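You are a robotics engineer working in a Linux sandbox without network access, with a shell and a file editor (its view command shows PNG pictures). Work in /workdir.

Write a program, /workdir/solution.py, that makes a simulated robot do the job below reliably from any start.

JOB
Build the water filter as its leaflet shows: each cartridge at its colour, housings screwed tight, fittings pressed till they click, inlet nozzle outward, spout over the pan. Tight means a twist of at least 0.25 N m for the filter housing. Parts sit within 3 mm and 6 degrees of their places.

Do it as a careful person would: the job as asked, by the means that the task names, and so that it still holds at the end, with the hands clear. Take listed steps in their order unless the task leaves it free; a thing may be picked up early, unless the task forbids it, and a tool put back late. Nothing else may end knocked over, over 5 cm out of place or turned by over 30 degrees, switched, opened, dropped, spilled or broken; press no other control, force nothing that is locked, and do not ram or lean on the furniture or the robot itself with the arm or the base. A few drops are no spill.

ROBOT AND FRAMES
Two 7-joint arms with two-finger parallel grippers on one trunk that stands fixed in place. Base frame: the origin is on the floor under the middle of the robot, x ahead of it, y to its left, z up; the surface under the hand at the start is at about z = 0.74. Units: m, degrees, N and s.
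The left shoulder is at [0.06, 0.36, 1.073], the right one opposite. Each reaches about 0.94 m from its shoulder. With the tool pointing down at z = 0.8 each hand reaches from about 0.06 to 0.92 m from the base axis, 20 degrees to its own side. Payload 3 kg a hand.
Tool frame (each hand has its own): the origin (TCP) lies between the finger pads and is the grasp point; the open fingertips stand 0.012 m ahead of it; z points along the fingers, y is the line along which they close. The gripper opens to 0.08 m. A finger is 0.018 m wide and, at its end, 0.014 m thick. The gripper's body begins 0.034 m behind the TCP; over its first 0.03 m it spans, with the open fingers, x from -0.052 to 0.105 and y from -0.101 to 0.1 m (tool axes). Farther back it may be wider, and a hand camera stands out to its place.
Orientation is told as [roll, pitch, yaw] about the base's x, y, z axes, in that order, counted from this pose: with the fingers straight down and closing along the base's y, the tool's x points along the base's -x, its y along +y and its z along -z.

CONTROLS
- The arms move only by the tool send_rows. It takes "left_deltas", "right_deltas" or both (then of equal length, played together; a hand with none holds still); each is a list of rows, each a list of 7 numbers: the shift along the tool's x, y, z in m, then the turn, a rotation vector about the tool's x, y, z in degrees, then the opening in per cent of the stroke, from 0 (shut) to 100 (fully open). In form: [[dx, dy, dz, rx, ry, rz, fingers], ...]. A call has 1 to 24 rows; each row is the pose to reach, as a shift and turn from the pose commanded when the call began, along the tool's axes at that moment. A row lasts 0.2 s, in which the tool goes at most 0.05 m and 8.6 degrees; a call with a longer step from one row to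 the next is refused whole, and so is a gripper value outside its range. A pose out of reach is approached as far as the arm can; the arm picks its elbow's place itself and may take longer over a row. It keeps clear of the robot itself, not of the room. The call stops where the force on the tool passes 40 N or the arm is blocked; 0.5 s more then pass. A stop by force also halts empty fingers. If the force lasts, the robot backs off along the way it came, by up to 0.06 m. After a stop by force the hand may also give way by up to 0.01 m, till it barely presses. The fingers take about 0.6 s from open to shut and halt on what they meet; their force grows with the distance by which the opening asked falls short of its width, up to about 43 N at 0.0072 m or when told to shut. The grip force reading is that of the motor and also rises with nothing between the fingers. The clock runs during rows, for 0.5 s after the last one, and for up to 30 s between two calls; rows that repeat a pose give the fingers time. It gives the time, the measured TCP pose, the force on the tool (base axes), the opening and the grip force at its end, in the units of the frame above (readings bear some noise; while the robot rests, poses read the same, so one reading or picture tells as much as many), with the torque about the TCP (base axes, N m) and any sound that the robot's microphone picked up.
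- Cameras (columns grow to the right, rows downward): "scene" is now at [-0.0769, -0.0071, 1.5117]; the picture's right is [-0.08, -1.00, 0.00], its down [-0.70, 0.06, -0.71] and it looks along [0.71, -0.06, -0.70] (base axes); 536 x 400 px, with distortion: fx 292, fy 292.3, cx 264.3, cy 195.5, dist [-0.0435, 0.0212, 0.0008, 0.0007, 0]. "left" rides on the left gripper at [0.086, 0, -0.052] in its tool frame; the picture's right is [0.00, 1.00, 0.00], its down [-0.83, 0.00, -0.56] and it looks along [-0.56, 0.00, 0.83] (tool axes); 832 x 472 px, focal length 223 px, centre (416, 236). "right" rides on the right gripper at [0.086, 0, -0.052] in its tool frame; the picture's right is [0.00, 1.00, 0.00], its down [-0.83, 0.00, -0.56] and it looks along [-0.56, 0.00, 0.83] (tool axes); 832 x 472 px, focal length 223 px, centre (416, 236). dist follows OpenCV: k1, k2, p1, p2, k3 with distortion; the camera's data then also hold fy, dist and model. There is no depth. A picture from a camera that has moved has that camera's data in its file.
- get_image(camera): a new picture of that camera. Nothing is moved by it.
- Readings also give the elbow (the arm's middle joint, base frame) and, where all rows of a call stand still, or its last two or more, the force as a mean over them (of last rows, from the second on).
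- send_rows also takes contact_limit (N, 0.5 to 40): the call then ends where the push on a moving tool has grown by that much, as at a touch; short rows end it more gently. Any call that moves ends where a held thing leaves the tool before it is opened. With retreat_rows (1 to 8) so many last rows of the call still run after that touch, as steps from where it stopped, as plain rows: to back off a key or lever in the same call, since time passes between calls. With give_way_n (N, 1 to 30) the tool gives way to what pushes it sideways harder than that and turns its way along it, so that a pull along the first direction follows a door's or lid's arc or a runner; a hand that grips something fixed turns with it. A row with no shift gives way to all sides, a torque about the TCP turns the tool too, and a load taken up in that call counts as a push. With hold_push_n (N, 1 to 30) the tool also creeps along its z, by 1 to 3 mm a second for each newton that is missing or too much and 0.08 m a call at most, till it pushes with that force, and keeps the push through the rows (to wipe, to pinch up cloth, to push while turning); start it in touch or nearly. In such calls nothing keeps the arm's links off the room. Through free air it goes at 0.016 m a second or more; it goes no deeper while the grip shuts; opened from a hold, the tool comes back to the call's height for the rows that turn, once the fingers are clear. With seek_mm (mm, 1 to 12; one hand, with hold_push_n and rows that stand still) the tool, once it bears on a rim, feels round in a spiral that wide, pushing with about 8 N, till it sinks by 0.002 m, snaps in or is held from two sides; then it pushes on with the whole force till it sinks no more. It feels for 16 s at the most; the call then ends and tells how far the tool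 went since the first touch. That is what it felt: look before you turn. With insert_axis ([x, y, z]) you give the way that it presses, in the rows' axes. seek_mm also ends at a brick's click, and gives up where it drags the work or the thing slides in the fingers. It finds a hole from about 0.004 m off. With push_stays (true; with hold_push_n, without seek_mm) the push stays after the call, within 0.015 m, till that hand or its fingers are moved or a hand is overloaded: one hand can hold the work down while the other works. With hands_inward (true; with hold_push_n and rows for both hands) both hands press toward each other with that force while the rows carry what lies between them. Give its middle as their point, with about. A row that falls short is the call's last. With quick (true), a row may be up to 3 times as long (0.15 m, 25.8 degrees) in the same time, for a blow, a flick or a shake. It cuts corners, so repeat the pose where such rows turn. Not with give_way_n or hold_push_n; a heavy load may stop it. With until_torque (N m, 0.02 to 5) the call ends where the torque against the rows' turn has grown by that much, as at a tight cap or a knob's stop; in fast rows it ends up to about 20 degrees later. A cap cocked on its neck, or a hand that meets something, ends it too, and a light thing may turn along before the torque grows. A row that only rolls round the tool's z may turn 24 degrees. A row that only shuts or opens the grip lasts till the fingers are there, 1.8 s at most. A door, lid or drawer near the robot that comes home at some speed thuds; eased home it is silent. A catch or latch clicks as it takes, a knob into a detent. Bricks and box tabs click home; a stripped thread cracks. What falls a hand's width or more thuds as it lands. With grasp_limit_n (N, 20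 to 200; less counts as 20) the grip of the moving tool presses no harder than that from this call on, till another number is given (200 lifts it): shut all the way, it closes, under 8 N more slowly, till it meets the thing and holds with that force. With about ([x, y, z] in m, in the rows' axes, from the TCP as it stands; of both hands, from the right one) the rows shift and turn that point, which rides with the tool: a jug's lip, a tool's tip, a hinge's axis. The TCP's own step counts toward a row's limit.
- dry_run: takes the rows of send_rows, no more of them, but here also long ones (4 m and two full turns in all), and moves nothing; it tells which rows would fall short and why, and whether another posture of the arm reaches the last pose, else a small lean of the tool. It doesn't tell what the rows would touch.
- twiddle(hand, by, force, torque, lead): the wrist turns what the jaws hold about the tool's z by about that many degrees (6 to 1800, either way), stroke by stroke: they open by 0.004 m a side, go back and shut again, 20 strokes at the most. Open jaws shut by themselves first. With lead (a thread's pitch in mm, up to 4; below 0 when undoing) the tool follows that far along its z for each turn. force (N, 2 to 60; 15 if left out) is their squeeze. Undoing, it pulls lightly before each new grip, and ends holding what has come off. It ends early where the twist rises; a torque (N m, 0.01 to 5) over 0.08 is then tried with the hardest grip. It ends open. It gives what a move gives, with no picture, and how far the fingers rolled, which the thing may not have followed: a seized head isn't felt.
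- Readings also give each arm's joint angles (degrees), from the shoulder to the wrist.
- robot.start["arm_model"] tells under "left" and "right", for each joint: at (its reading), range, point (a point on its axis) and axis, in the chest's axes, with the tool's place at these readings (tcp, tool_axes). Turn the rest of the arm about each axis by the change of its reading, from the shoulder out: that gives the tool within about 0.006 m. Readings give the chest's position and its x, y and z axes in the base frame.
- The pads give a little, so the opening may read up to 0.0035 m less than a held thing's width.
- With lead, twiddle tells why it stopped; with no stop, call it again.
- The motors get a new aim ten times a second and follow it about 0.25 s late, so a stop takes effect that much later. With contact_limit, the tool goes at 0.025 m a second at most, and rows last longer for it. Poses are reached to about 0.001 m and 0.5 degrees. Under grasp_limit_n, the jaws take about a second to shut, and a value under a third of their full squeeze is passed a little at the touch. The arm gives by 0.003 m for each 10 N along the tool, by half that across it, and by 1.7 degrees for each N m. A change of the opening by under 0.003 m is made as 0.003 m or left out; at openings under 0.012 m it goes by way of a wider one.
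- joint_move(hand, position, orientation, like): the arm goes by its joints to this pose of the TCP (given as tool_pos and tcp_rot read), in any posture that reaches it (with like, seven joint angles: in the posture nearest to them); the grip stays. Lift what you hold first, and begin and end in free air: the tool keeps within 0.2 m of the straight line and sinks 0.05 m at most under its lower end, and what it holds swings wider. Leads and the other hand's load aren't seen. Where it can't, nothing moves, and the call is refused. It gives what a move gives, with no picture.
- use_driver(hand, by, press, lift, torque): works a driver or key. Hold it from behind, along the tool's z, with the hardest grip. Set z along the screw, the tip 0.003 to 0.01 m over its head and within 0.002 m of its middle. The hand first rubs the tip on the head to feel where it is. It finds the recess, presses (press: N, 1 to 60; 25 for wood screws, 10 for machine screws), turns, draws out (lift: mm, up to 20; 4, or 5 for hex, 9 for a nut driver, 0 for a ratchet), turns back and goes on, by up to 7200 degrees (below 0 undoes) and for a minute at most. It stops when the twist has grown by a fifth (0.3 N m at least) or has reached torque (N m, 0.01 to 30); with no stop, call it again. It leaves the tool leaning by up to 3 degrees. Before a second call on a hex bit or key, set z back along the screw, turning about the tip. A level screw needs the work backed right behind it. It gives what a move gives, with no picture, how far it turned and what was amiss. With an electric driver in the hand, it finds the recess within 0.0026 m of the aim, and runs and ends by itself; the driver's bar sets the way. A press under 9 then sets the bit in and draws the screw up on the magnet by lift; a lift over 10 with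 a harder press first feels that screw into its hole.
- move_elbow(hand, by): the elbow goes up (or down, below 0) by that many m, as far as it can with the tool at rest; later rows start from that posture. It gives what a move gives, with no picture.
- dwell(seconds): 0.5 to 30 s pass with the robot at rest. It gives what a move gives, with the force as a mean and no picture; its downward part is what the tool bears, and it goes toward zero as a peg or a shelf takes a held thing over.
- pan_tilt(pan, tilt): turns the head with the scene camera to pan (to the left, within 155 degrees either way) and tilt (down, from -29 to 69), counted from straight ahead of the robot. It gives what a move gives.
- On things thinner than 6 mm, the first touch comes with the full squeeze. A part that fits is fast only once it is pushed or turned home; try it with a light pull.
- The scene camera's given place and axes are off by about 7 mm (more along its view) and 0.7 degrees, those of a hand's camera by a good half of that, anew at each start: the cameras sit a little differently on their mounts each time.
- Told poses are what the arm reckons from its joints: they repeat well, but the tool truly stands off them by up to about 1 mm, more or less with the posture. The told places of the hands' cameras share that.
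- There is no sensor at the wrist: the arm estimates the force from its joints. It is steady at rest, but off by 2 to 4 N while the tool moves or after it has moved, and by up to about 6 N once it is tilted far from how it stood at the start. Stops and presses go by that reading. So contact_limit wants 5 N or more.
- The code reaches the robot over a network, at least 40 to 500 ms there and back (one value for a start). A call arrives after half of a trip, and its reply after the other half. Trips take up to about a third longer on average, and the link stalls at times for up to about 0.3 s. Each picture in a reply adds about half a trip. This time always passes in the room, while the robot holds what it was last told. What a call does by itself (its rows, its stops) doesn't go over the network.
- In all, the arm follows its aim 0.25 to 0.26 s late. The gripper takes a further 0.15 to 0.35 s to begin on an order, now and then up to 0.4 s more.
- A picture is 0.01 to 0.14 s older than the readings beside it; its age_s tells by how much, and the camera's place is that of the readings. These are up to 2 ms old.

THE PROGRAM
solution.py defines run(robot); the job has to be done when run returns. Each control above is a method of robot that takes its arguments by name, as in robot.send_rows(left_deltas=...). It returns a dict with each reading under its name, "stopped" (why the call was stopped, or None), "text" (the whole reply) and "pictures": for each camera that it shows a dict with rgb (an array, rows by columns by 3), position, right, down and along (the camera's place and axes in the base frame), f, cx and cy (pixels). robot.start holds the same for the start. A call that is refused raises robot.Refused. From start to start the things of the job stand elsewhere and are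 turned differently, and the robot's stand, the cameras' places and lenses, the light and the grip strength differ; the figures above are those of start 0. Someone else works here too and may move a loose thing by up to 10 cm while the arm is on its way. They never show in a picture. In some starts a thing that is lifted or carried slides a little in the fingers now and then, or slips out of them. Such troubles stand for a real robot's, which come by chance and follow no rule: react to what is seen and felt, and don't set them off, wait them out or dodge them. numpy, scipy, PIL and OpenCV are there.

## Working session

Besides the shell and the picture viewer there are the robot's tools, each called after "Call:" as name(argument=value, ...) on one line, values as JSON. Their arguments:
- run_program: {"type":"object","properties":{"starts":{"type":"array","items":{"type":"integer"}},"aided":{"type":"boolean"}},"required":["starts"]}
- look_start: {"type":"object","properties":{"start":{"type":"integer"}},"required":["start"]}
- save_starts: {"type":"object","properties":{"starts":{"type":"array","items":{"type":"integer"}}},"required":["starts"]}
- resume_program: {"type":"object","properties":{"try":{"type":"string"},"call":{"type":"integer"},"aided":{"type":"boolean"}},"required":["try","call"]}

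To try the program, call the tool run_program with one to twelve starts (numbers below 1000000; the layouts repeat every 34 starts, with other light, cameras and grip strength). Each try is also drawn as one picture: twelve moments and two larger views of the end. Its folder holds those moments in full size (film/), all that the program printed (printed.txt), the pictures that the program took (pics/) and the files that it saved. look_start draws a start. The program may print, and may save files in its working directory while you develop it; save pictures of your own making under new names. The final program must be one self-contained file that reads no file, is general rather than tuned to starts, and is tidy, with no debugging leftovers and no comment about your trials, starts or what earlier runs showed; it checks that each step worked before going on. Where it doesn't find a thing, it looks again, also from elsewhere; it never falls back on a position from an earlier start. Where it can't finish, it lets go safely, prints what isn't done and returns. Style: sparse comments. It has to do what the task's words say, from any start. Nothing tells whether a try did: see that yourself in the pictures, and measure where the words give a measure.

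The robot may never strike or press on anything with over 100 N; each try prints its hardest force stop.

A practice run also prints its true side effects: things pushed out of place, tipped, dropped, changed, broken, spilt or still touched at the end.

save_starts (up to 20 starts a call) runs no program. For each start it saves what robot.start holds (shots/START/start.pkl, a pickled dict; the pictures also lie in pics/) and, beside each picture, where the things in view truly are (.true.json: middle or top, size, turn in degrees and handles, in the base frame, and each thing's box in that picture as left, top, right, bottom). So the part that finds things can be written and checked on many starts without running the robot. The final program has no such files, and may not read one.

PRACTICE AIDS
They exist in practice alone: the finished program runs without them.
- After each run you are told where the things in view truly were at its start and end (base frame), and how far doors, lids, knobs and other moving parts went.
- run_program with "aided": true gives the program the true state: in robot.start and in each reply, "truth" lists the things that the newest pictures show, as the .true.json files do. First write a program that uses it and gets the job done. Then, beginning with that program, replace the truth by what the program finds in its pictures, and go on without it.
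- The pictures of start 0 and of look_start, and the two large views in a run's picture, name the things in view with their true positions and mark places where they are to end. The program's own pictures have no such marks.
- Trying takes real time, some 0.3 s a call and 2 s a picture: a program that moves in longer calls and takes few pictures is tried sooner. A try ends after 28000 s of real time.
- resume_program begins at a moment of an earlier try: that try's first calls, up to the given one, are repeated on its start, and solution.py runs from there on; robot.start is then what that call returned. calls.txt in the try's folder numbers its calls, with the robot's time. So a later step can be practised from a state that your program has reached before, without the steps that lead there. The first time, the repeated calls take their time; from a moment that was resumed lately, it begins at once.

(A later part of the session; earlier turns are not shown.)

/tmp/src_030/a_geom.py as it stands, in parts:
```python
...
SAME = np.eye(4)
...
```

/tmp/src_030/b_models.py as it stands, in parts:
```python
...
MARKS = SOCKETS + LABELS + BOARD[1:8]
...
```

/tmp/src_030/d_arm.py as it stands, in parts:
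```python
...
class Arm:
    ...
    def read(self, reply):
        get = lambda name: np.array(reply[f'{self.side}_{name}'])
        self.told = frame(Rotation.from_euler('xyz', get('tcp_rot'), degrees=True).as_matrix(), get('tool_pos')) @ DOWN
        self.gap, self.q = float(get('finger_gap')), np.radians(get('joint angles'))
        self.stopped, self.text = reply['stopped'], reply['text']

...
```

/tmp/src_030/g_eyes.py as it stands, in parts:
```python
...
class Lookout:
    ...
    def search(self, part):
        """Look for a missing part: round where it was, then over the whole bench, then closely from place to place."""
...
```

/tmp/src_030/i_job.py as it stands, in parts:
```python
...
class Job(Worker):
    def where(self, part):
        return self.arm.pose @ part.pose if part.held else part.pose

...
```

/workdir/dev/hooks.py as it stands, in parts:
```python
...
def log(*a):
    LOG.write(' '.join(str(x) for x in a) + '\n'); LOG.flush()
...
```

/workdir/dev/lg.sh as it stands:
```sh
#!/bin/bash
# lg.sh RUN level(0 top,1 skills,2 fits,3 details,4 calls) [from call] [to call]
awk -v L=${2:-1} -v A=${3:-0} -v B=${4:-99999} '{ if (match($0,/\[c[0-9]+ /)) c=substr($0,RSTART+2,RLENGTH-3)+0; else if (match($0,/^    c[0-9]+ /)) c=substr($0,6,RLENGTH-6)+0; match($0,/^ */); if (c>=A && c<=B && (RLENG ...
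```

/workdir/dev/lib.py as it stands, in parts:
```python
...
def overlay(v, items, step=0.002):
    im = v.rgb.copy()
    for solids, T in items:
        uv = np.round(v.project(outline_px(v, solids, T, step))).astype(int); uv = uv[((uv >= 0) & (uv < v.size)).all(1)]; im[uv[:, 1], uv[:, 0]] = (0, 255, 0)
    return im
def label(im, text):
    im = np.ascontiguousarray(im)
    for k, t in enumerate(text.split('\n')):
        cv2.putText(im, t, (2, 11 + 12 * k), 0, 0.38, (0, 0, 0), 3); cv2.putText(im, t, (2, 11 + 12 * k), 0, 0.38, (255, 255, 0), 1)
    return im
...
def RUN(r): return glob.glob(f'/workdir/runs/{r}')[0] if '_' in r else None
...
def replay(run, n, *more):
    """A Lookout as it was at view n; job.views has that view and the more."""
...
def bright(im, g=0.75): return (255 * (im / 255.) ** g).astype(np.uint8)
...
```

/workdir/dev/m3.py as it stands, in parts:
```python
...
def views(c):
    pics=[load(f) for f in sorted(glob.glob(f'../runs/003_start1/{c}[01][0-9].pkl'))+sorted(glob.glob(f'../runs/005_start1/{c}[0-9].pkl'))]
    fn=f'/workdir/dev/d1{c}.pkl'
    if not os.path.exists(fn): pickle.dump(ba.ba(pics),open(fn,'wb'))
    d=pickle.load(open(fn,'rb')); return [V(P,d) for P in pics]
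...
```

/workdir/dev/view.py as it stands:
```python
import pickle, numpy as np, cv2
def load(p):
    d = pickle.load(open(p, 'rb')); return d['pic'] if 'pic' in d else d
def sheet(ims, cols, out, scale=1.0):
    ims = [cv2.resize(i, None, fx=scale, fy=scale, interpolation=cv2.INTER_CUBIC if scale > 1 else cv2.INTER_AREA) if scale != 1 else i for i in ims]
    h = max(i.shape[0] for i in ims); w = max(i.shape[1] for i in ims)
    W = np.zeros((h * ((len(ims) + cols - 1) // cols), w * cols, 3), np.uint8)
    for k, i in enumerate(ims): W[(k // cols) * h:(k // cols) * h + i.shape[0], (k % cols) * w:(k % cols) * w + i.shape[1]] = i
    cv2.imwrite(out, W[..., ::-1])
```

View /workdir/dev/o.png

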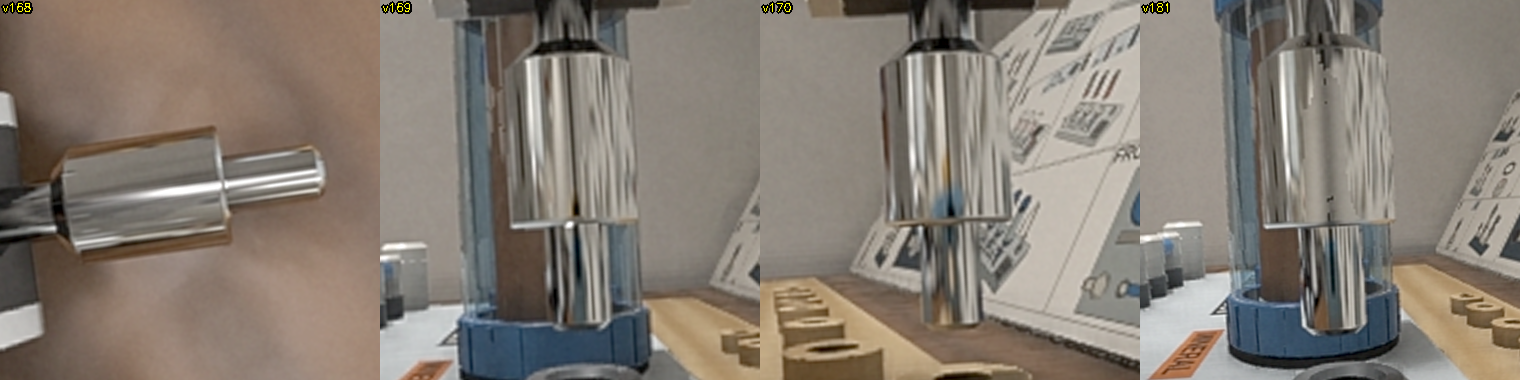

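```bash
cd /workdir; cat > dev/t13.py <<'E'
# in-hand guesses that were not #0, and how the insertion went afterwards
import re,sys,glob
for f in sorted(glob.glob(f'/workdir/runs/{sys.argv[1]}_start*/log.txt')):
    L=open(f,errors='ignore').read().split('\n'); i=0
    for i,l in enumerate(L):
        if l.startswith(' TAKE direct'):
            blk=[]
            for m in L[i+1:]:
                if m.startswith(('==',' RECOVER')): break
                blk.append(m)
            ih=[re.search(r'd \[(.*?)\] r \[(.*?)\] #(\d+) q \S+ e (\S+) f (\S+)',m) for m in blk if 'INHAND' in m]
            ih=[m for m in ih if m]
            lows=[float(re.search(r'-> (\S+)',m).group(1)) for m in blk if m.startswith('   lower')]
            tr=[m for m in blk if 'TROUBLE' in m]
            moved=any(int(m.group(3)) for m in ih)
            if moved and len(sys.argv)>2 or tr or len(lows)>7:
                print(f.split('/')[3][4:],re.sub(r' tcp.*\[(c\d+).*',r' \1',l[13:]),'|',' ; '.join(f"#{m.group(3)} {' '.join(m.group(1).split())} r{max(abs(float(x)) for x in m.group(2).split()):.0f} e{m.group(4)}" for m in ih),'|',len(lows),lows[:2],lows[-1:],tr[0][9:40] if tr else '')
E
dev/py dev/t13.py 030 all
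```

```text
start1 link tube 0.3 r w10+16 lean 0 c108 | #0 -0.3 0.1 -0.1 r0 e0.73 ; #16 -0.2 0.7 0.6 r7 e0.70 | 3 [7.3, 2.4] [0.8] 
start1 inlet sieve 2.5 r w11+10 lean 0 c136 | #0 -0.2 -0.1 -0.2 r0 e0.52 ; #2 0.4 0.1 0.6 r0 e0.55 | 1 [-1.2] [-1.2] 
start1 drip pan 1.1 r w60+16 lean 0 c509 | #2 -0.4 -0. -0.2 r0 e0.48 ; #0 -0.3 0.1 -0.4 r1 e0.49 | 2 [5.1, 0.2] [0.2] 
start1 sealing ring 5.3 l w6+16 lean 18 c581 | #16 -1.1 -1.4 -1.5 r4 e0.66 ; #0 0.1 -0. -0.1 r0 e0.65 | 2 [-2.0, 9.4] [9.4] 
start1 sealing ring 5.3 r w6+16 lean 18 c615 | #16 0.2 -0.4 -2.4 r3 e0.71 ; #0 -0.1 -0.1 -0. r0 e0.72 | 2 [-1.0, 11.0] [11.0] 
start10 inlet sieve 4.5 r w11+16 lean 45 c174 | #15 -0.6 0. -0.7 r1 e0.49 ; #0 0. 0. -0. r0 e0.55 | 1 [0.1] [0.1] 
start10 spout collar 5.5 r w33+16 lean 15 c376 | #0 -0.5 -0.1 -1. r0 e0.72 | 0 [] [] the arm was stopped on its way:
start10 sediment cartridge 0.5 l w32+16 lean 0 c658 | #8 -0.1 0.6 12.5 r0 e0.60 ; #0 0. 0.1 -0.1 r0 e0.61 | 1 [0.3] [0.3] 
start10 filter housing 4.8 l w51+16 lean 20 c865 | #0 -0.2 0.1 -0.4 r1 e0.64 ; #2 0.3 0.2 1.5 r0 e0.48 ; #0 -0.1 0.1 0. r0 e0.48 | 1 [7.2] [7.2] 
start12 link tube 0.5 r w10+16 lean 0 c207 | #0 -0.2 -0. -0.3 r0 e0.70 ; #17 0.6 1.1 0.1 r9 e0.72 | 3 [8.4, 8.0] [1.3] 
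start12 inlet sieve 2.1 r w11+16 lean 15 c236 | #1 -1.2 -0. -1.2 r0 e0.69 ; #16 0.2 -0. 0.6 r3 e0.63 | 1 [0.7] [0.7] 
start12 tap knob 0.8 r w30+16 lean 0 c549 | #0 -0.3 -0.1 -0.5 r0 e0.60 ; #5 -0.2 0.1 2.8 r0 e0.59 | 2 [1.5, -0.5] [-0.5] 
start12 sealing ring 5.3 l w6+16 lean 18 c651 | #16 -0.6 -1.4 -1.7 r6 e0.65 ; #16 0.6 0.1 -2.3 r3 e0.66 | 2 [-1.4, 11.8] [11.8] 
start12 sealing ring 5.3 r w6+16 lean 18 c685 | #16 -0.1 -0.7 -2.3 r8 e0.71 ; #0 0. -0.1 -0.1 r0 e0.71 | 2 [-0.7, 11.9] [11.9] 
start12 spout 3.7 r w9+16 lean 32 c1022 | #6 -3. 0.1 5.1 r0 e0.68 ; #0 0. -0.5 -0. r0 e0.61 | 22 [14.8, 14.8] [14.8] the spout doesn't go in
start12 spout 3.2 r w9+16 lean 9 c1171 | #0 -0.3 -0.5 -0.2 r0 e0.57 ; #0 -0. -0.1 -0.1 r0 e0.54 | 15 [14.6, 14.6] [-8.9] the spout isn't where it was
start16 link tube 4.4 r w51+16 lean 15 c123 | #0 0.1 0.1 -0.6 r0 e0.68 ; #0 0.2 -0. -0.3 r0 e0.74 | 4 [6.9, 1.4] [-3.5] the arm was stopped on its way:
start16 link tube 0.3 l w10+16 lean 0 c192 |  | 0 [] [] the link tube holds against a p
start16 flush stopper 5.4 l w16+16 lean 45 c389 | #0 -0.2 0.1 -0.2 r0 e0.67 | 0 [] [] the part slipped out of the fin
start16 flush stopper 0.7 r w16+16 lean 0 c479 | #15 -0. 0. -0.3 r4 e0.60 ; #2 0.7 0. 0.9 r0 e0.42 | 2 [2.2, 0.5] [0.5] 
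start16 drip grid 1.5 r w2+16 lean 0 c888 | #0 -0.2 0. -0.8 r0 e0.77 ; #0 0.2 0. -0.2 r0 e0.70 | 11 [15.2, 15.7] [4.5] the drip grid doesn't go in
start16 sediment cartridge 0.5 l w32+16 lean 0 c990 | #0 0.1 0.1 1.1 r0 e0.63 ; #0 -0.3 -0. 0.1 r0 e0.65 | 11 [19.8, 19.8] [16.7] the sediment cartridge doesn't 
start17 link tube 5.1 l w51+16 lean 0 c41 | #0 -0.4 -0.1 -0.8 r1 e0.64 ; #0 0.1 0.1 -0. r0 e0.73 | 33 [10.6, 10.5] [7.7] the link tube doesn't go in
start17 link tube 5.0 l w51+16 lean 0 c170 | #0 -0.4 -0.2 -0.6 r0 e0.64 ; #0 0. 0.1 -0.1 r0 e0.69 | 33 [10.5, 10.5] [9.2] the link tube doesn't go in
start17 inlet sieve 2.1 l w11+16 lean 15 c463 | #15 -0.2 -0.1 0.1 r4 e0.60 ; #0 0. 0. 0.1 r0 e0.58 | 2 [11.6, -0.1] [-0.1] 
start17 flush stopper 4.5 l w16+16 lean 15 c566 | #0 -0. -0. -0. r0 e0.46 ; #1 -1. -0. -1.3 r0 e0.43 | 6 [5.8, 3.9] [2.0] 
start17 tap valve 5.0 r w18+16 lean 7 c654 | #1 -0.6 0.1 -1.1 r0 e0.68 ; #0 0.1 -0. -0.1 r0 e0.72 | 3 [5.9, 3.3] [-2.5] 
start17 tap knob 0.8 r w30+16 lean 0 c805 | #1 -1.7 -0.1 -1.9 r0 e0.61 ; #0 -0.3 0. 0.1 r0 e0.64 | 4 [9.5, 1.3] [0.2] 
start17 drip pan 3.9 l w56+16 lean 69 c835 |  | 0 [] [] the drip pan isn't where it was
start17 drip pan 1.3 r w60+16 lean 0 c893 | #2 -0.7 -0. -0.1 r0 e0.54 ; #0 -0.2 0. 0.1 r0 e0.53 | 2 [4.2, -0.3] [-0.3] 
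start18 inlet sieve 2.8 r w11+16 lean 0 c204 | #15 0.1 -0.2 0.4 r3 e0.55 ; #0 -0. -0.1 0.1 r0 e0.62 | 2 [5.5, -0.8] [-0.8] 
start18 flush stopper 5.0 l w16+16 lean 15 c353 | #1 -0.9 -0. -1.3 r0 e0.52 ; #0 -0.1 -0. -0.1 r0 e0.46 | 2 [-0.1, -1.5] [-1.5] 
start18 tap valve 5.0 l w18+16 lean 7 c415 | #0 -0.3 0.1 -0.6 r0 e0.69 | 0 [] [] the part slipped out of the fin
start18 sealing ring 5.3 r w6+16 lean 18 c769 | #16 0.5 -0.6 -3.2 r5 e0.66 ; #0 -0.2 -0.1 -0. r0 e0.68 | 2 [-0.8, 11.5] [11.5] 
start18 filter housing 4.0 l w51+16 lean 17 c1009 | #2 -0.1 0.1 1.6 r0 e0.57 ; #0 0. -0.1 0.2 r0 e0.48 ; #0 -0. -0. 0. r0 e0.48 | 1 [6.6] [6.6] 
start3 inlet sieve 2.6 r w11+16 lean 15 c137 | #1 -1. 0.1 -1.3 r0 e0.73 ; #5 -1.2 0.1 2.4 r0 e0.63 | 2 [10.8, -1.9] [-1.9] 
start3 flush stopper 4.9 l w16+16 lean 15 c251 | #1 -0.7 0. -1.1 r0 e0.51 ; #0 -0. 0. 0. r0 e0.46 | 3 [-0.1, -0.3] [-1.8] 
start3 sealing ring 5.3 l w6+16 lean 18 c584 | #16 0.1 -1. -2.4 r2 e0.68 ; #0 -0.1 -0.1 0.2 r0 e0.68 | 2 [-1.2, 10.1] [10.1] 
start3 sealing ring 5.3 r w6+16 lean 18 c620 | #16 -0.2 -1. -2.8 r5 e0.71 ; #0 0.1 -0.1 -0.2 r0 e0.72 | 2 [-0.7, 11.4] [11.4] 
start3 drip grid 2.1 r w2+16 lean 11 c656 |  | 0 [] [] the drip grid isn't where it wa
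start3 spout 1.6 r w9+16 lean 8 c1041 | #18 -1.1 -2.1 3.3 r2 e0.55 ; #9 1.5 0.1 16.8 r1 e0.53 | 4 [-6.3, -6.2] [-6.2] the spout isn't where it was
start4 link tube 5.8 r w51+10 lean 15 c39 | #0 -0.2 -0.1 -1.1 r0 e0.75 ; #1 -1.5 0.1 -2.6 r0 e0.51 | 33 [8.7, 8.4] [7.1] the link tube doesn't go in
start4 inlet sieve 1.9 r w11+16 lean 15 c258 | #15 -0.4 -0. 0. r2 e0.61 ; #0 0.1 -0. 0.3 r0 e0.58 | 4 [10.9, 11.5] [4.4] 
start4 flush stopper 4.9 l w16+16 lean 15 c427 | #1 -1. -0. -1.3 r0 e0.51 ; #0 -0.1 0.1 -0.1 r0 e0.48 | 3 [-0.1, -0.2] [-1.6] 
start4 sealing ring 5.2 l w6+16 lean 18 c769 | #16 -0.9 -1.5 -2.1 r6 e0.62 ; #0 0. -0.1 -0.3 r0 e0.58 | 2 [-1.4, 10.3] [10.3] 
start4 sealing ring 5.3 l w6+16 lean 18 c805 | #16 -0.2 -0.8 -2.1 r4 e0.63 ; #0 -0.1 -0.1 0. r0 e0.60 | 2 [-1.3, 10.5] [10.5] 
start4 sealing ring 5.3 r w6+16 lean 18 c839 | #1 -0.5 -0.6 -1.4 r2 e0.64 ; #0 0.4 -0.1 -0.3 r1 e0.74 | 2 [-0.7, 10.5] [10.5] 
start4 sediment cartridge 0.5 l w32+16 lean 0 c910 | #1 -1. 0.6 -1.1 r0 e0.57 ; #2 0.1 -0. 0. r0 e0.58 | 1 [4.9] [4.9] 
start4 filter housing 2.5 l w51+16 lean 23 c1017 | #0 -0. -0.1 0.3 r0 e0.69 ; #0 -1.9 -0. 0.8 r1 e0.64 ; #2 -0.7 0. 1.8 r0 e0.75 | 1 [8.0] [8.0] 
start4 spout 4.1 r w9+16 lean 3 c1198 | #1 -1.1 0.2 -1. r0 e0.52 ; #0 0.6 -0. -0.6 r0 e0.59 | 2 [0.4, -2.5] [-2.5] 
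start6 inlet sieve 2.6 r w11+16 lean 15 c203 | #15 -0.1 0.1 0.2 r3 e0.45 ; #0 0.1 -0. 0.1 r0 e0.57 | 4 [9.2, 11.6] [4.6] 
start6 spout collar 5.5 r w33+16 lean 15 c390 | #0 -0.5 -0.1 -1. r0 e0.74 | 0 [] [] the arm was stopped on its way:
start6 drip pan 1.5 r w60+16 lean 8 c491 | #0 -0.3 -0.1 0.2 r1 e0.50 ; #0 -0.1 -0. 0.1 r0 e0.50 | 11 [3.8, 4.8] [5.1] the drip pan doesn't go in
start6 drip pan 1.2 r w60+16 lean 0 c560 | #2 -0.4 -0.1 -0. r0 e0.51 ; #0 -0.1 0. 0. r0 e0.49 | 1 [-0.5] [-0.5] 
start8 inlet sieve 1.8 r w11+16 lean 15 c265 | #15 -0.5 -0. -0.1 r2 e0.50 ; #0 0. -0.1 0. r0 e0.61 | 1 [-0.4] [-0.4] 
start8 flush stopper 0.7 r w16+16 lean 0 c331 | #1 -0.4 0.1 -0.6 r0 e0.68 ; #0 0.1 0.1 0.3 r0 e0.52 | 3 [3.0, 2.9] [1.3] 
start8 tap valve 5.3 r w18+16 lean 0 c389 |  | 0 [] [] the tap valve isn't where it wa
start8 sealing ring 5.3 r w6+16 lean 18 c669 | #16 -1. -1.4 -2.4 r5 e0.68 ; #0 0.2 -0.1 -0.1 r0 e0.69 | 2 [-0.7, 10.5] [10.5] 
start8 drip grid 1.6 r w2+16 lean 0 c806 | #1 -0.9 -0.1 -2.7 r0 e0.76 ; #1 0.4 0.1 -0.5 r0 e0.75 | 1 [1.8] [1.8] 
start8 carbon cartridge 0.6 l w32+16 lean 0 c878 | #1 0. -0.2 -1.5 r1 e0.72 ; #0 0.4 0. 0.1 r0 e0.77 | 1 [1.7] [1.7] 
start8 filter housing 0.7 l w51+16 lean 0 c1003 | #1 0.1 -0.1 -1.5 r0 e0.67 ; #0 0.2 -0. -0.1 r0 e0.61 ; #0 -0. 0. -0.1 r0 e0.56 | 1 [8.5] [8.5] 
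start8 filter housing 3.7 l w51+16 lean 21 c1050 | #2 0.3 0. 1.1 r0 e0.75 ; #0 0.1 -0. -0.2 r0 e0.69 ; #0 0. 0. -0.2 r0 e0.74 | 1 [8.7] [8.7] 
start8 spout 3.9 r w9+16 lean 32 c1107 |  | 0 [] [] there is no room for the finger
start8 spout 8.1 r w9+6 lean 10 c1119 | #0 -0.1 0.3 -0. r1 e0.51 ; #1 -1.3 0.2 -0.5 r0 e0.50 | 3 [11.7, -0.1] [-1.7] 
```

```bash
cd /workdir; W=170 dev/lg.sh 030_start3 3 1002 1130 | head -48; echo; W=170 dev/lg.sh 030_start3 2 1130 1540 | head -50
```

```text
== filter housing (40.0 -45.0 844.0) [c1002 t2062.2 r2473 u470]
DONE filter housing off [-0.4  0.1  0.3] turn 0.6 [c1002 t2062.2 r2473 u470]
== spout (45.0 -135.0 860.7) [c1002 t2062.2 r2473 u470]
  plan direct spout (-229.5 -299.9 748.8) tilt 92  none 1.7s
  plan direct spout (-229.5 -299.9 748.8) tilt 92  4.0 r w9+16 lean 32 2.1s
  plan stand spout (-229.5 -299.9 748.8) tilt 92  4.0 r w9+16 lean 32 2.1s
 TAKE stand spout 8.0 r w9+16 lean 32 tcp (0.0 8.0 -5.5) [c1002 t2062.2 r2477 u474]
   audit v168 spou 0.46/0.80/1.1
  LOCATE v[168, 169] spout (-229.5 -299.9 748.8) -> (-230.5 -299.4 747.6) tilt 94 turn 4.9 q 0.61 e 0.51 f 0.75 s 2.1 lead 1.00
   audit v169 spou 0.52/0.67/1.0
  INHAND v170 (-8.8 0.0 4.6) d [-0.2 -0.4  0.1] r [ 0.2 -0.7  0.1] #0 q 0.70 e 0.60 f 0.68 s 0.6 lead 1.00
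 INSERT spout [c1021 t2096.2 r2497 u477]
  carried to (154.7 -184.8 829.5) tilt 0 lean 61 [c1026 t2107.1 r2503 u478]
  INHAND v171 (-9.0 -0.4 4.8) d [ 0.1  0.5 -0. ] r [ 0.3 -0.6 -0.2] #0 q 0.54 e 0.51 f 0.10 s 0.6 lead 1.00
   register [-0.2  1.2] -1.0 n 477 e 0.54
   lower 5 N -> 1.4 clicks 2 xy [ 0.4 -0.7]
   register [0.5 0.6] 1.1 n 996 e 0.67
  LOCATE v[172, 173] spout (155.1 -185.5 830.9) -> (157.0 -178.1 829.2) tilt 7 turn 6.9 q 0.47 e 0.42 f 0.21 s 1.7 lead 0.70
== spout (45.0 -135.0 860.7) [c1041 t2129.4 r2521 u482]
  plan direct spout (157.0 -178.1 829.2) tilt 7  1.6 r w9+16 lean 8 3.5s
 TAKE direct spout 1.6 r w9+16 lean 8 tcp (-1.6 0.0 47.0) [c1041 t2129.4 r2524 u484]
   audit v174 spou 0.33/-0.03/0.8
  LOCATE v[174, 175] spout (157.0 -178.1 829.2) -> (156.7 -184.3 830.0) tilt 2 turn 7.3 q 0.53 e 0.50 f 0.10 s 1.6 lead 0.60
   audit v175 spou 0.54/0.09/0.8
  INHAND v176 (5.9 0.0 47.3) d [-1.1 -2.1  3.3] r [ 2.2 -0.5 -1.3] #18 q 0.53 e 0.55 f -0.08 s 0.7 lead 1.00
 INSERT spout [c1058 t2156.0 r2539 u487]
  carried to (45.0 -135.0 860.7) tilt 0 lean 6 [c1063 t2166.8 r2545 u488]
  INHAND v177 (4.8 -2.1 50.6) d [ 1.5  0.1 16.8] r [-0.5 -0.8  0.3] #9 q 0.63 e 0.53 f 0.39 s 0.7 lead 1.00
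   register [0.2 0.4] 1.3 n 648 e 0.51
   lower 6 N -> -6.3 clicks 2 xy [ 0.3 -0.1]
   lower 20 N -> -6.2 clicks 2 xy [0.9 0.5]
   lower 27 N -> -6.2 clicks 2 xy [1.2 0.5]
   lower 34 N -> -6.2 clicks 2 xy [1.9 0.9]
   register [0.8 0.4] 1.9 n 1231 e 0.57
  LOCATE v[178, 179] spout (46.9 -134.1 854.5) -> LOST q 0.16 e 0.18 f -0.10 s 1.9 lead 1.00
 STUDY spout [c1078 t2191.2 r2565 u491]
  LOCATE v[179, 180, 181, 182] spout (46.9 -134.1 854.5) -> LOST q 0.14 e 0.17 f -0.11 s 4.9 lead 1.00
 TROUBLE the spout isn't where it was
 RECOVER spout [c1088 t2207.5 r2575 u494]
== spout (45.0 -135.0 860.7) [c1088 t2207.5 r2575 u494]
 SEARCH spout [c1088 t2207.5 r2575 u494]
  FOUND spout (-29.2 -201.2 756.6) tilt 93 az -166 least 0.58 last q 0.62 e 0.52 f 0.67 s 2.9 lead 0.19
 STUDY spout [c1102 t2227.2 r2591 u500]
  LOCATE v[186, 187, 188, 189] spout (-29.2 -201.2 756.6) -> LOST q 0.33 e 0.29 f 0.16 s 7.3 lead 0.15

  FOUND spout (26.5 -16.2 873.3) tilt 6 az -113 least 0.52 last q 0.54 e 0.46 f 0.31 s 1.2 lead 0.22
 STUDY spout [c1242 t2586.8 r3108 u866]
  LOCATE v[220, 221, 222, 223] spout (26.5 -16.2 873.3) -> LOST q 0.24 e 0.25 f -0.06 s 2.5 lead 0.05
  FOUND spout (70.2 39.3 877.5) tilt 180 az 3 least 0.46 last q 0.48 e 0.42 f 0.27 s 3.0 lead 0.22
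 STUDY spout [c1256 t2635.7 r3145 u890]
  LOCATE v[224, 225, 226, 227] spout (70.2 39.3 877.5) -> LOST q 0.26 e 0.28 f -0.09 s 2.5 lead 0.06
  FOUND spout (156.9 -183.7 833.4) tilt 0 az 68 least 0.46 last q 0.00 e 0.41 f -0.19 s 1.3 lead 0.18
 STUDY spout [c1318 t2836.2 r3380 u1070]
  LOCATE v[240, 241, 242, 243] spout (156.9 -183.7 833.4) -> LOST q 0.00 e 0.20 f -0.19 s 4.7 lead 1.00
 SEARCH spout [c1357 t2958.1 r3589 u1245]
  FOUND spout (-28.1 -200.6 756.9) tilt 92 az -166 least 0.58 last q 0.64 e 0.54 f 0.81 s 7.2 lead 0.43
 STUDY spout [c1426 t3079.7 r3639 u1257]
  LOCATE v[268, 269, 270, 271] spout (-28.1 -200.6 756.9) -> (-27.6 -200.5 756.9) tilt 92 turn 0.2 q 0.60 e 0.50 f 0.78 s 5.0 lead 1.00
== spout (45.0 -135.0 860.7) [c1441 t3110.6 r3653 u1261]
  plan direct spout (-27.6 -200.5 756.9) tilt 92  none 0.9s
  plan direct spout (-27.6 -200.5 756.9) tilt 92  5.9 r w9+10 lean 17 1.8s
  plan stand spout (-27.6 -200.5 756.9) tilt 92  5.9 r w9+10 lean 17 1.8s
 TAKE stand spout 9.9 r w9+10 lean 17 tcp (0.0 10.0 37.1) [c1441 t3110.6 r3656 u1264]
  LOCATE v[272, 273] spout (-27.6 -200.5 756.9) -> (-27.7 -200.8 756.9) tilt 92 turn 0.1 q 0.61 e 0.51 f 0.79 s 3.0 lead 1.00
  INHAND v274 (-33.4 0.0 19.4) d [-0.5  0.  -0.7] r [ 0.3 -0.  -0.3] #0 q 0.50 e 0.51 f -0.03 s 1.5 lead 1.00
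 INSERT spout [c1461 t3144.1 r3671 u1266]
  carried to (154.7 -184.8 829.5) tilt 0 lean 75 [c1465 t3153.1 r3675 u1267]
  INHAND v275 (-33.8 0.0 18.7) d [ 0.2 -0.3 -1. ] r [-0.5 -0.3  0.2] #1 q 0.62 e 0.57 f 0.20 s 1.5 lead 1.00
  LOCATE v[276, 277] spout (154.3 -186.2 829.5) -> (157.1 -186.3 829.3) tilt 1 turn 1.3 q 0.57 e 0.51 f 0.24 s 1.9 lead 0.85
== spout (45.0 -135.0 860.7) [c1494 t3193.1 r3694 u1270]
  plan direct spout (157.1 -186.3 829.3) tilt 1  1.3 r w9+16 lean 2 1.4s
 TAKE direct spout 1.3 r w9+16 lean 2 tcp (0.4 0.0 47.4) [c1494 t3193.1 r3695 u1271]
  LOCATE v[278, 279] spout (157.1 -186.3 829.3) -> (157.3 -185.5 829.9) tilt 3 turn 2.5 q 0.58 e 0.55 f 0.09 s 1.7 lead 0.62
  INHAND v280 (3.1 0.0 47.5) d [ 0.1  0.1 -0.2] r [-0.2  0.4  0.1] #0 q 0.57 e 0.60 f -0.09 s 0.8 lead 1.00
 INSERT spout [c1510 t3216.3 r3706 u1273]
  carried to (45.0 -135.0 860.7) tilt 0 lean 5 [c1515 t3226.8 r3711 u1274]
  INHAND v281 (3.2 0.1 47.3) d [ 0.2  0.1 -0. ] r [-0.  -0.3 -0. ] #0 q 0.61 e 0.54 f 0.28 s 0.8 lead 1.00
== spout (45.0 -135.0 860.7) [c1523 t3243.1 r3724 u1275]
  BEARING v283 spout 2.6 (45.2 -135.3 860.3) tilt 0.0 q 0.63 e 0.53 f 0.53 s 2.0 lead 1.00
DONE spout off [ 0.2 -0.3 -0.4] turn 2.6 [c1535 t3258.3 r3733 u1278]
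 RECOVER  [c1535 t3258.3 r3733 u1278]
END [c1537 t3263.5 r3735 u1278]
```

```bash
cd /workdir; cat > dev/ov.py <<'E'
# ov.py RUN name n n n n : whole views with one kind outlined
from lib import *
run,name=sys.argv[1:3]; out=[]
for n in map(int,sys.argv[3:]):
    job=replay(run,n); v=job.views[0]
    im=overlay(v,[(p.kind.solids,job.where(p)) for p in job.bench.parts if name in p.kind.name and p.pose is not None],0.003); out.append(label(bright(im)[:,116:716],f'v{n}'))
while len(out)>2 and len(out)%2: out.append(out[0]*0)
cv2.imwrite('dev/o.png',np.vstack([np.hstack(out[k:k+2]) for k in range(0,len(out),2)])[...,::-1])
E
dev/py dev/ov.py 030_start3 spout 175 176 177 178;  W=170 dev/lg.sh 030_start3 4 1049 1072 | grep -a "^    c" | cut -c1-130
```

```text
    c1050 2146.1 r send_  p=(159.2 -188.5 916.6) F=[-1.0, 1.0, -0.0] gap=24.9 
    c1051 2147.2 r send_  p=(159.5 -183.5 881.8) F=[1.0, 1.0, -1.0] gap=24.9 
    c1052 2148.8 r send_ {'contact_limit': 7} p=(159.5 -183.6 877.1) F=[-1.0, 1.0, -2.0] gap=24.9 
    c1053 2150.1 r send_  p=(160.3 -186.4 877.5) F=[-1.0, -3.0, -0.0] gap=9.9 
    c1054 2151.9 r send_ {'contact_limit': 10} p=(161.0 -187.9 884.6) F=[1.0, -3.0, -4.0] gap=9.6 
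    c1055 2153.6 r send_ {'contact_limit': 9} p=(160.7 -187.6 898.6) F=[-1.0, 2.0, -3.0] gap=9.6 
    c1056 2154.8 r send_  p=(160.8 -187.5 917.3) F=[0.0, -0.0, -1.0] gap=9.6 
    c1057 2156.0 r dwell  p=(161.0 -187.5 917.1) F=[0.0, 0.0, -1.0] gap=9.6 
    c1059 2159.3 r send_  p=(160.9 -187.5 959.9) F=[0.0, 0.0, -2.0] gap=9.6 
    c1060 2161.4 r joint  p=(124.7 -166.4 961.0) F=[-0.0, -1.0, -0.0] gap=9.6 dq=1 
    c1061 2163.6 r joint  p=(85.8 -148.9 960.3) F=[0.0, -0.0, -0.0] gap=9.6 dq=1 
    c1062 2165.6 r joint  p=(45.2 -135.0 960.7) F=[-1.0, 1.0, -1.0] gap=9.6 dq=2 
    c1063 2166.8 r send_  p=(44.8 -135.0 936.5) F=[-1.0, 1.0, -1.0] gap=9.6 
    c1064 2167.7 r send_ {'contact_limit': 6} p=(44.6 -135.0 934.7) F=[-1.0, 0.0, 0.0] gap=9.6 
    c1065 2168.9 r dwell  p=(44.6 -134.9 934.8) F=[-1.0, 0.0, 0.0] gap=9.6 
    c1067 2171.8 r send_  p=(43.4 -134.8 948.8) F=[-0.0, 1.0, -0.0] gap=9.6 
    c1068 2177.4 r send_ {'contact_limit': 6} p=(43.9 -134.9 922.1) F=[-1.0, 1.0, 4.0] gap=9.6 
    c1069 2179.5 r send_ {'contact_limit': 20} p=(44.5 -134.3 922.2) F=[-2.0, 0.0, 12.0] gap=9.6 
    c1070 2181.0 r send_ {'contact_limit': 27} p=(44.8 -134.3 922.2) F=[-3.0, -1.0, 15.0] gap=9.6 
    c1071 2182.5 r send_ {'contact_limit': 34} p=(45.5 -133.9 922.2) F=[-4.0, -0.0, 19.0] gap=9.6 
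    c1072 2184.3 r send_  p=(45.4 -134.0 922.1) F=[0.0, -1.0, 0.0] gap=35.4 
```

View /workdir/dev/o.png

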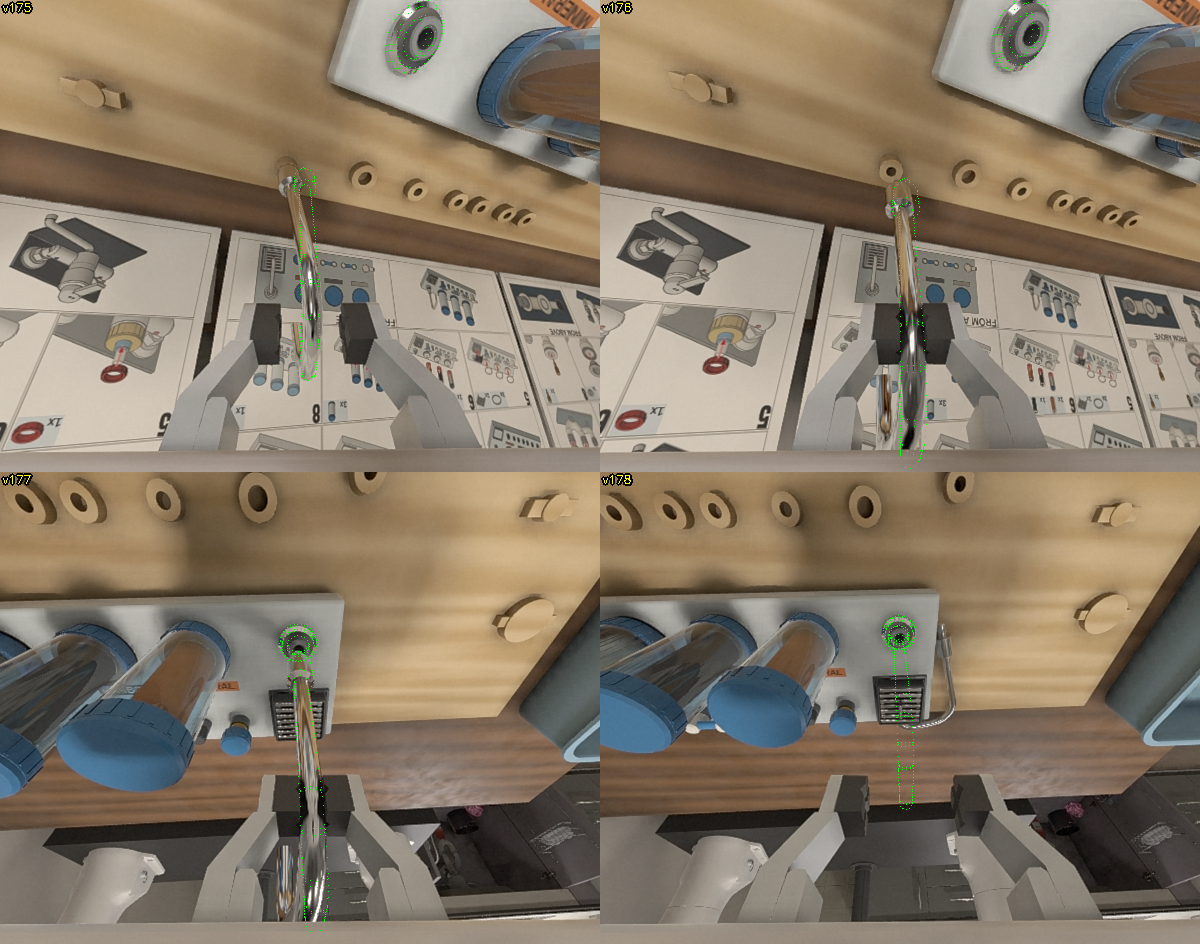

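```bash
cd /workdir; W=150 dev/lg.sh 030_start17 3 41 141 | grep -a -v "lower 12" | head -42; dev/py dev/ov.py 030_start17 link 12 13 14 15
```

```text
MISSING [] [c41 t60.0 r425 u85]
== link tube (-50.0 92.0 797.7) [c41 t60.0 r425 u85]
  plan direct link tube (213.3 74.7 747.6) tilt 90  none 0.8s
  plan direct link tube (138.8 -12.3 756.6) tilt 90  5.1 l w51+16 lean 0 4.6s
 TAKE direct link tube 5.1 l w51+16 lean 0 tcp (-6.0 0.0 9.6) [c41 t60.0 r430 u86]
   audit v11 spou 0.60/0.25/0.7
  LOCATE v[11, 12] link tube (138.8 -12.3 756.6) -> (138.3 -13.2 756.6) tilt 90 turn 0.0 q 0.86 e 0.76 f 0.88 s 2.4 lead 1.00
   audit v12 link 0.78/0.90/1.1
  INHAND v13 (-9.5 0.0 6.4) d [-0.4 -0.1 -0.8] r [ 0.6  0.3 -0.3] #0 q 0.74 e 0.64 f 0.83 s 1.1 lead 1.00
 INSERT link tube [c61 t118.7 r451 u88]
  carried to (-50.0 92.0 797.7) tilt 0 lean 90 [c66 t129.2 r456 u88]
  INHAND v14 (-9.9 -0.1 5.7) d [ 0.1  0.1 -0. ] r [ 0.4  0.1 -0.1] #0 q 0.83 e 0.73 f 0.66 s 1.1 lead 1.00
   register [-0. -0.] 0.0 n 1255 e 0.43
   lower 6 N -> 10.6 clicks 0 xy [-0.4  0.5]
   lower 20 N -> 9.5 clicks 0 xy [1.4 0.1]
   lower 6 N -> 10.1 clicks 0 xy [-1.4 -0.2]
   lower 20 N -> 9.8 clicks 0 xy [-1.3 -0.2]
   lower 6 N -> 9.9 clicks 0 xy [-0.8  0.8]
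   lower 20 N -> 9.2 clicks 0 xy [-0.1  0.1]
   lower 6 N -> 9.5 clicks 0 xy [ 0.2 -0.1]
   lower 20 N -> 9.3 clicks 0 xy [ 0.2 -0.1]
   lower 6 N -> 9.4 clicks 0 xy [0.2 0.2]
   lower 20 N -> 9.1 clicks 0 xy [-0.1  0.1]
   lower 6 N -> 9.5 clicks 0 xy [ 0.1 -0.8]
   lower 20 N -> 9.0 clicks 0 xy [ 0.2 -0.7]
   lower 6 N -> 8.7 clicks 0 xy [-0.2  0.1]
   lower 20 N -> 8.0 clicks 0 xy [0.3 0.1]
   lower 6 N -> 8.6 clicks 0 xy [ 0.2 -0.1]
   lower 20 N -> 8.1 clicks 0 xy [0.2 0. ]
   lower 6 N -> 8.4 clicks 0 xy [-0.8  0.2]
   lower 20 N -> 8.2 clicks 0 xy [-0.8  0.2]
   lower 6 N -> 7.7 clicks 0 xy [-0.1  0. ]
   lower 20 N -> 7.3 clicks 0 xy [-1.1 -0.3]
   lower 6 N -> 7.8 clicks 0 xy [0.4 0.1]
   lower 20 N -> 7.7 clicks 0 xy [0.4 0. ]
 TROUBLE the link tube doesn't go in
 RECOVER link tube [c124 t222.9 r510 u89]
 SET_DOWN  [c124 t222.9 r510 u89]
  carried to (-40.0 -135.0 795.7) tilt 0 lean 90 [c128 t228.8 r515 u90]
   lower 5 N -> -2.7 clicks 0 xy [ 0.3 -0.1]
  LOCATE v[15, 16] link tube (-39.7 -135.1 793.0) -> (-26.7 -134.2 787.6) tilt 90 turn 90.1 q 0.77 e 0.67 f 0.72 s 2.2 lead 0.68
== link tube (-50.0 92.0 797.7) [c141 t252.0 r530 u91]
```

View /workdir/dev/o.png

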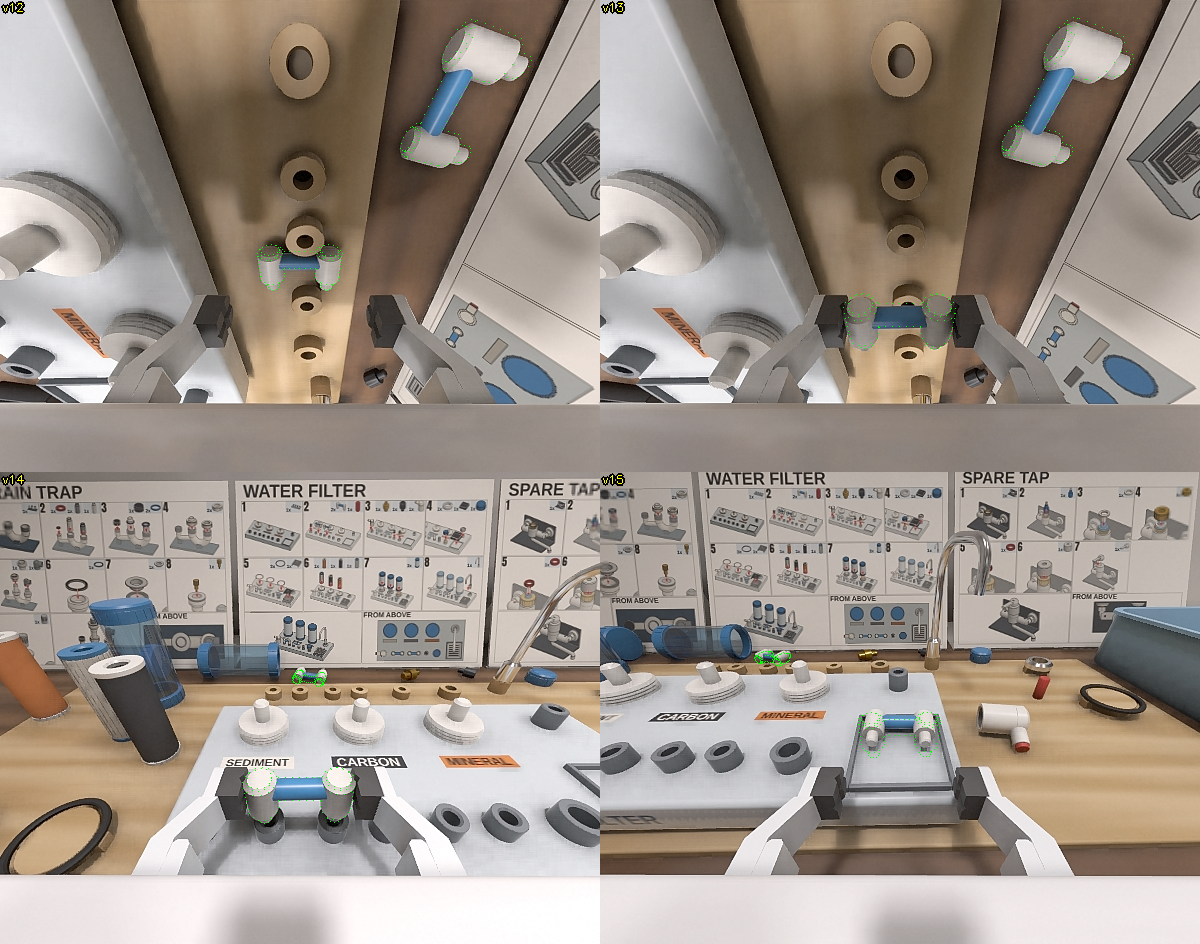

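```bash
cd /workdir; W=150 dev/lg.sh 030_start17 3 170 215 | grep -a -v "lower [12]" | head -16;  W=150 dev/lg.sh 030_start4 3 39 100 | grep -a -v "lower [12]" | tail -n +5 | head -16; grep -a -h "register" runs/030_start*/log.txt | awk '{e=$NF; if (e=="SLID") e=$(NF-1); h[int(e*20)]++} END {for (k=0;k<20;k++) if (h[k]) printf "%.2f:%d ", k/20, h[k]; print ""}'; grep -a -c "register \[-\?0\. *-\?0\.\] -\?0.0" runs/030_start*/log.txt;  grep -a -c "SLID" runs/030_start*/log.txt | tr '\n' ' '
cat > dev/t14.py <<'E'
from lib import *
out=[]
for a in sys.argv[1:]:
    run,n=a.split(':'); job=replay(run,int(n)); v=job.views[0]
    it=[(MARKS,SAME)]+[(p.kind.solids,job.where(p)) for p in job.bench.parts if p.held]
    im=overlay(v,it,0.002); im=cv2.resize(bright(im)[150:410,216:616],None,fx=2,fy=2,interpolation=cv2.INTER_CUBIC); out.append(label(im,a))
cv2.imwrite('dev/o.png',np.vstack([np.hstack(out[k:k+2]) for k in range(0,len(out),2)])[...,::-1])
E
dev/py dev/t14.py 030_start17:14 030_start4:14
```

```text
== link tube (-50.0 92.0 797.7) [c170 t309.5 r601 u111]
  plan direct link tube (213.3 74.7 747.6) tilt 90  none 0.6s
  plan direct link tube (-160.4 59.8 747.6) tilt 90  5.0 l w51+16 lean 0 4.7s
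 TAKE direct link tube 5.0 l w51+16 lean 0 tcp (-6.0 0.0 7.6) [c170 t309.5 r607 u113]
   audit v22 mine 0.74/0.87/1.6 filt 0.72/0.57/0.7 filt 0.70/0.78/0.5 carb 0.76/0.84/0.4 sedi 0.69/0.86/0.9
  LOCATE v[22, 23] link tube (-160.4 59.8 747.6) -> (-160.4 59.8 747.6) tilt 90 turn 0.1 q 0.84 e 0.74 f 0.95 s 2.5 lead 1.00
   audit v23 link 0.80/0.89/1.1
  INHAND v24 (-7.7 0.0 6.1) d [-0.4 -0.2 -0.6] r [ 0.5  0.  -0.3] #0 q 0.74 e 0.64 f 0.75 s 1.1 lead 1.00
 INSERT link tube [c187 t333.9 r619 u115]
  carried to (-50.0 92.0 797.7) tilt 0 lean 90 [c192 t343.8 r625 u115]
  INHAND v25 (-8.0 -0.2 5.5) d [ 0.   0.1 -0.1] r [ 0.5  0.3 -0.1] #0 q 0.79 e 0.69 f 0.65 s 1.1 lead 1.00
   register [-0. -0.] 0.0 n 1255 e 0.43
   lower 6 N -> 10.5 clicks 0 xy [-0.  -0.1]
   lower 6 N -> 10.6 clicks 0 xy [-0.3  0.1]
   lower 6 N -> 10.2 clicks 0 xy [-0.4  0.5]
   lower 6 N -> 10.1 clicks 0 xy [-0.8  0.8]
 TAKE direct link tube 5.8 r w51+10 lean 15 tcp (-8.0 0.0 11.6) [c39 t65.4 r372 u76]
   audit v11 spou 0.61/0.27/1.1
  LOCATE v[11, 12] link tube (133.3 -145.3 756.6) -> (133.3 -145.7 756.6) tilt 90 turn 0.3 q 0.82 e 0.72 f 0.86 s 2.4 lead 1.00
   audit v12 link 0.73/0.66/1.0
  INHAND v13 (-9.7 0.0 11.1) d [-0.2 -0.1 -1.1] r [-0.4  0.1  0.2] #0 q 0.85 e 0.75 f 0.72 s 0.9 lead 1.00
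 INSERT link tube [c58 t129.1 r400 u78]
  carried to (-50.0 92.0 797.7) tilt 0 lean 75 [c63 t143.8 r410 u79]
  INHAND v14 (-9.9 -0.1 10.0) d [-1.5  0.1 -2.6] r [-0.4  0.2  0.2] #1 q 0.61 e 0.51 f 0.52 s 0.9 lead 1.00
   register [ 0.9 -0.4] -0.4 n 1368 e 0.70
   lower 6 N -> 8.7 clicks 0 xy [0.2 0.1]
   lower 6 N -> 8.3 clicks 0 xy [-0.9 -0.2]
   lower 6 N -> 7.9 clicks 0 xy [-0.8 -0. ]
   lower 6 N -> 7.7 clicks 0 xy [-0.7 -0.5]
   lower 6 N -> 7.7 clicks 0 xy [0.2 0.1]
   lower 6 N -> 8.3 clicks 0 xy [-0.  -0.1]
   lower 6 N -> 7.5 clicks 0 xy [ 0.3 -0.1]
0.40:6 0.45:7 0.50:13 0.55:38 0.60:100 0.65:141 0.70:103 0.75:23 0.80:5 
runs/030_start1/log.txt:1
runs/030_start10/log.txt:1
runs/030_start12/log.txt:1
runs/030_start16/log.txt:0
runs/030_start17/log.txt:3
runs/030_start18/log.txt:0
runs/030_start3/log.txt:0
runs/030_start4/log.txt:0
runs/030_start6/log.txt:0
runs/030_start8/log.txt:0
runs/030_start1/log.txt:0 runs/030_start10/log.txt:0 runs/030_start12/log.txt:0 runs/030_start16/log.txt:0 runs/030_start17/log.txt:0 runs/030_start18/log.txt:0 runs/030_start3/log.txt:0 runs/030_start4/log.txt:0 runs/030_start6/log.txt:0 runs/030_start8/log.txt:0 
```

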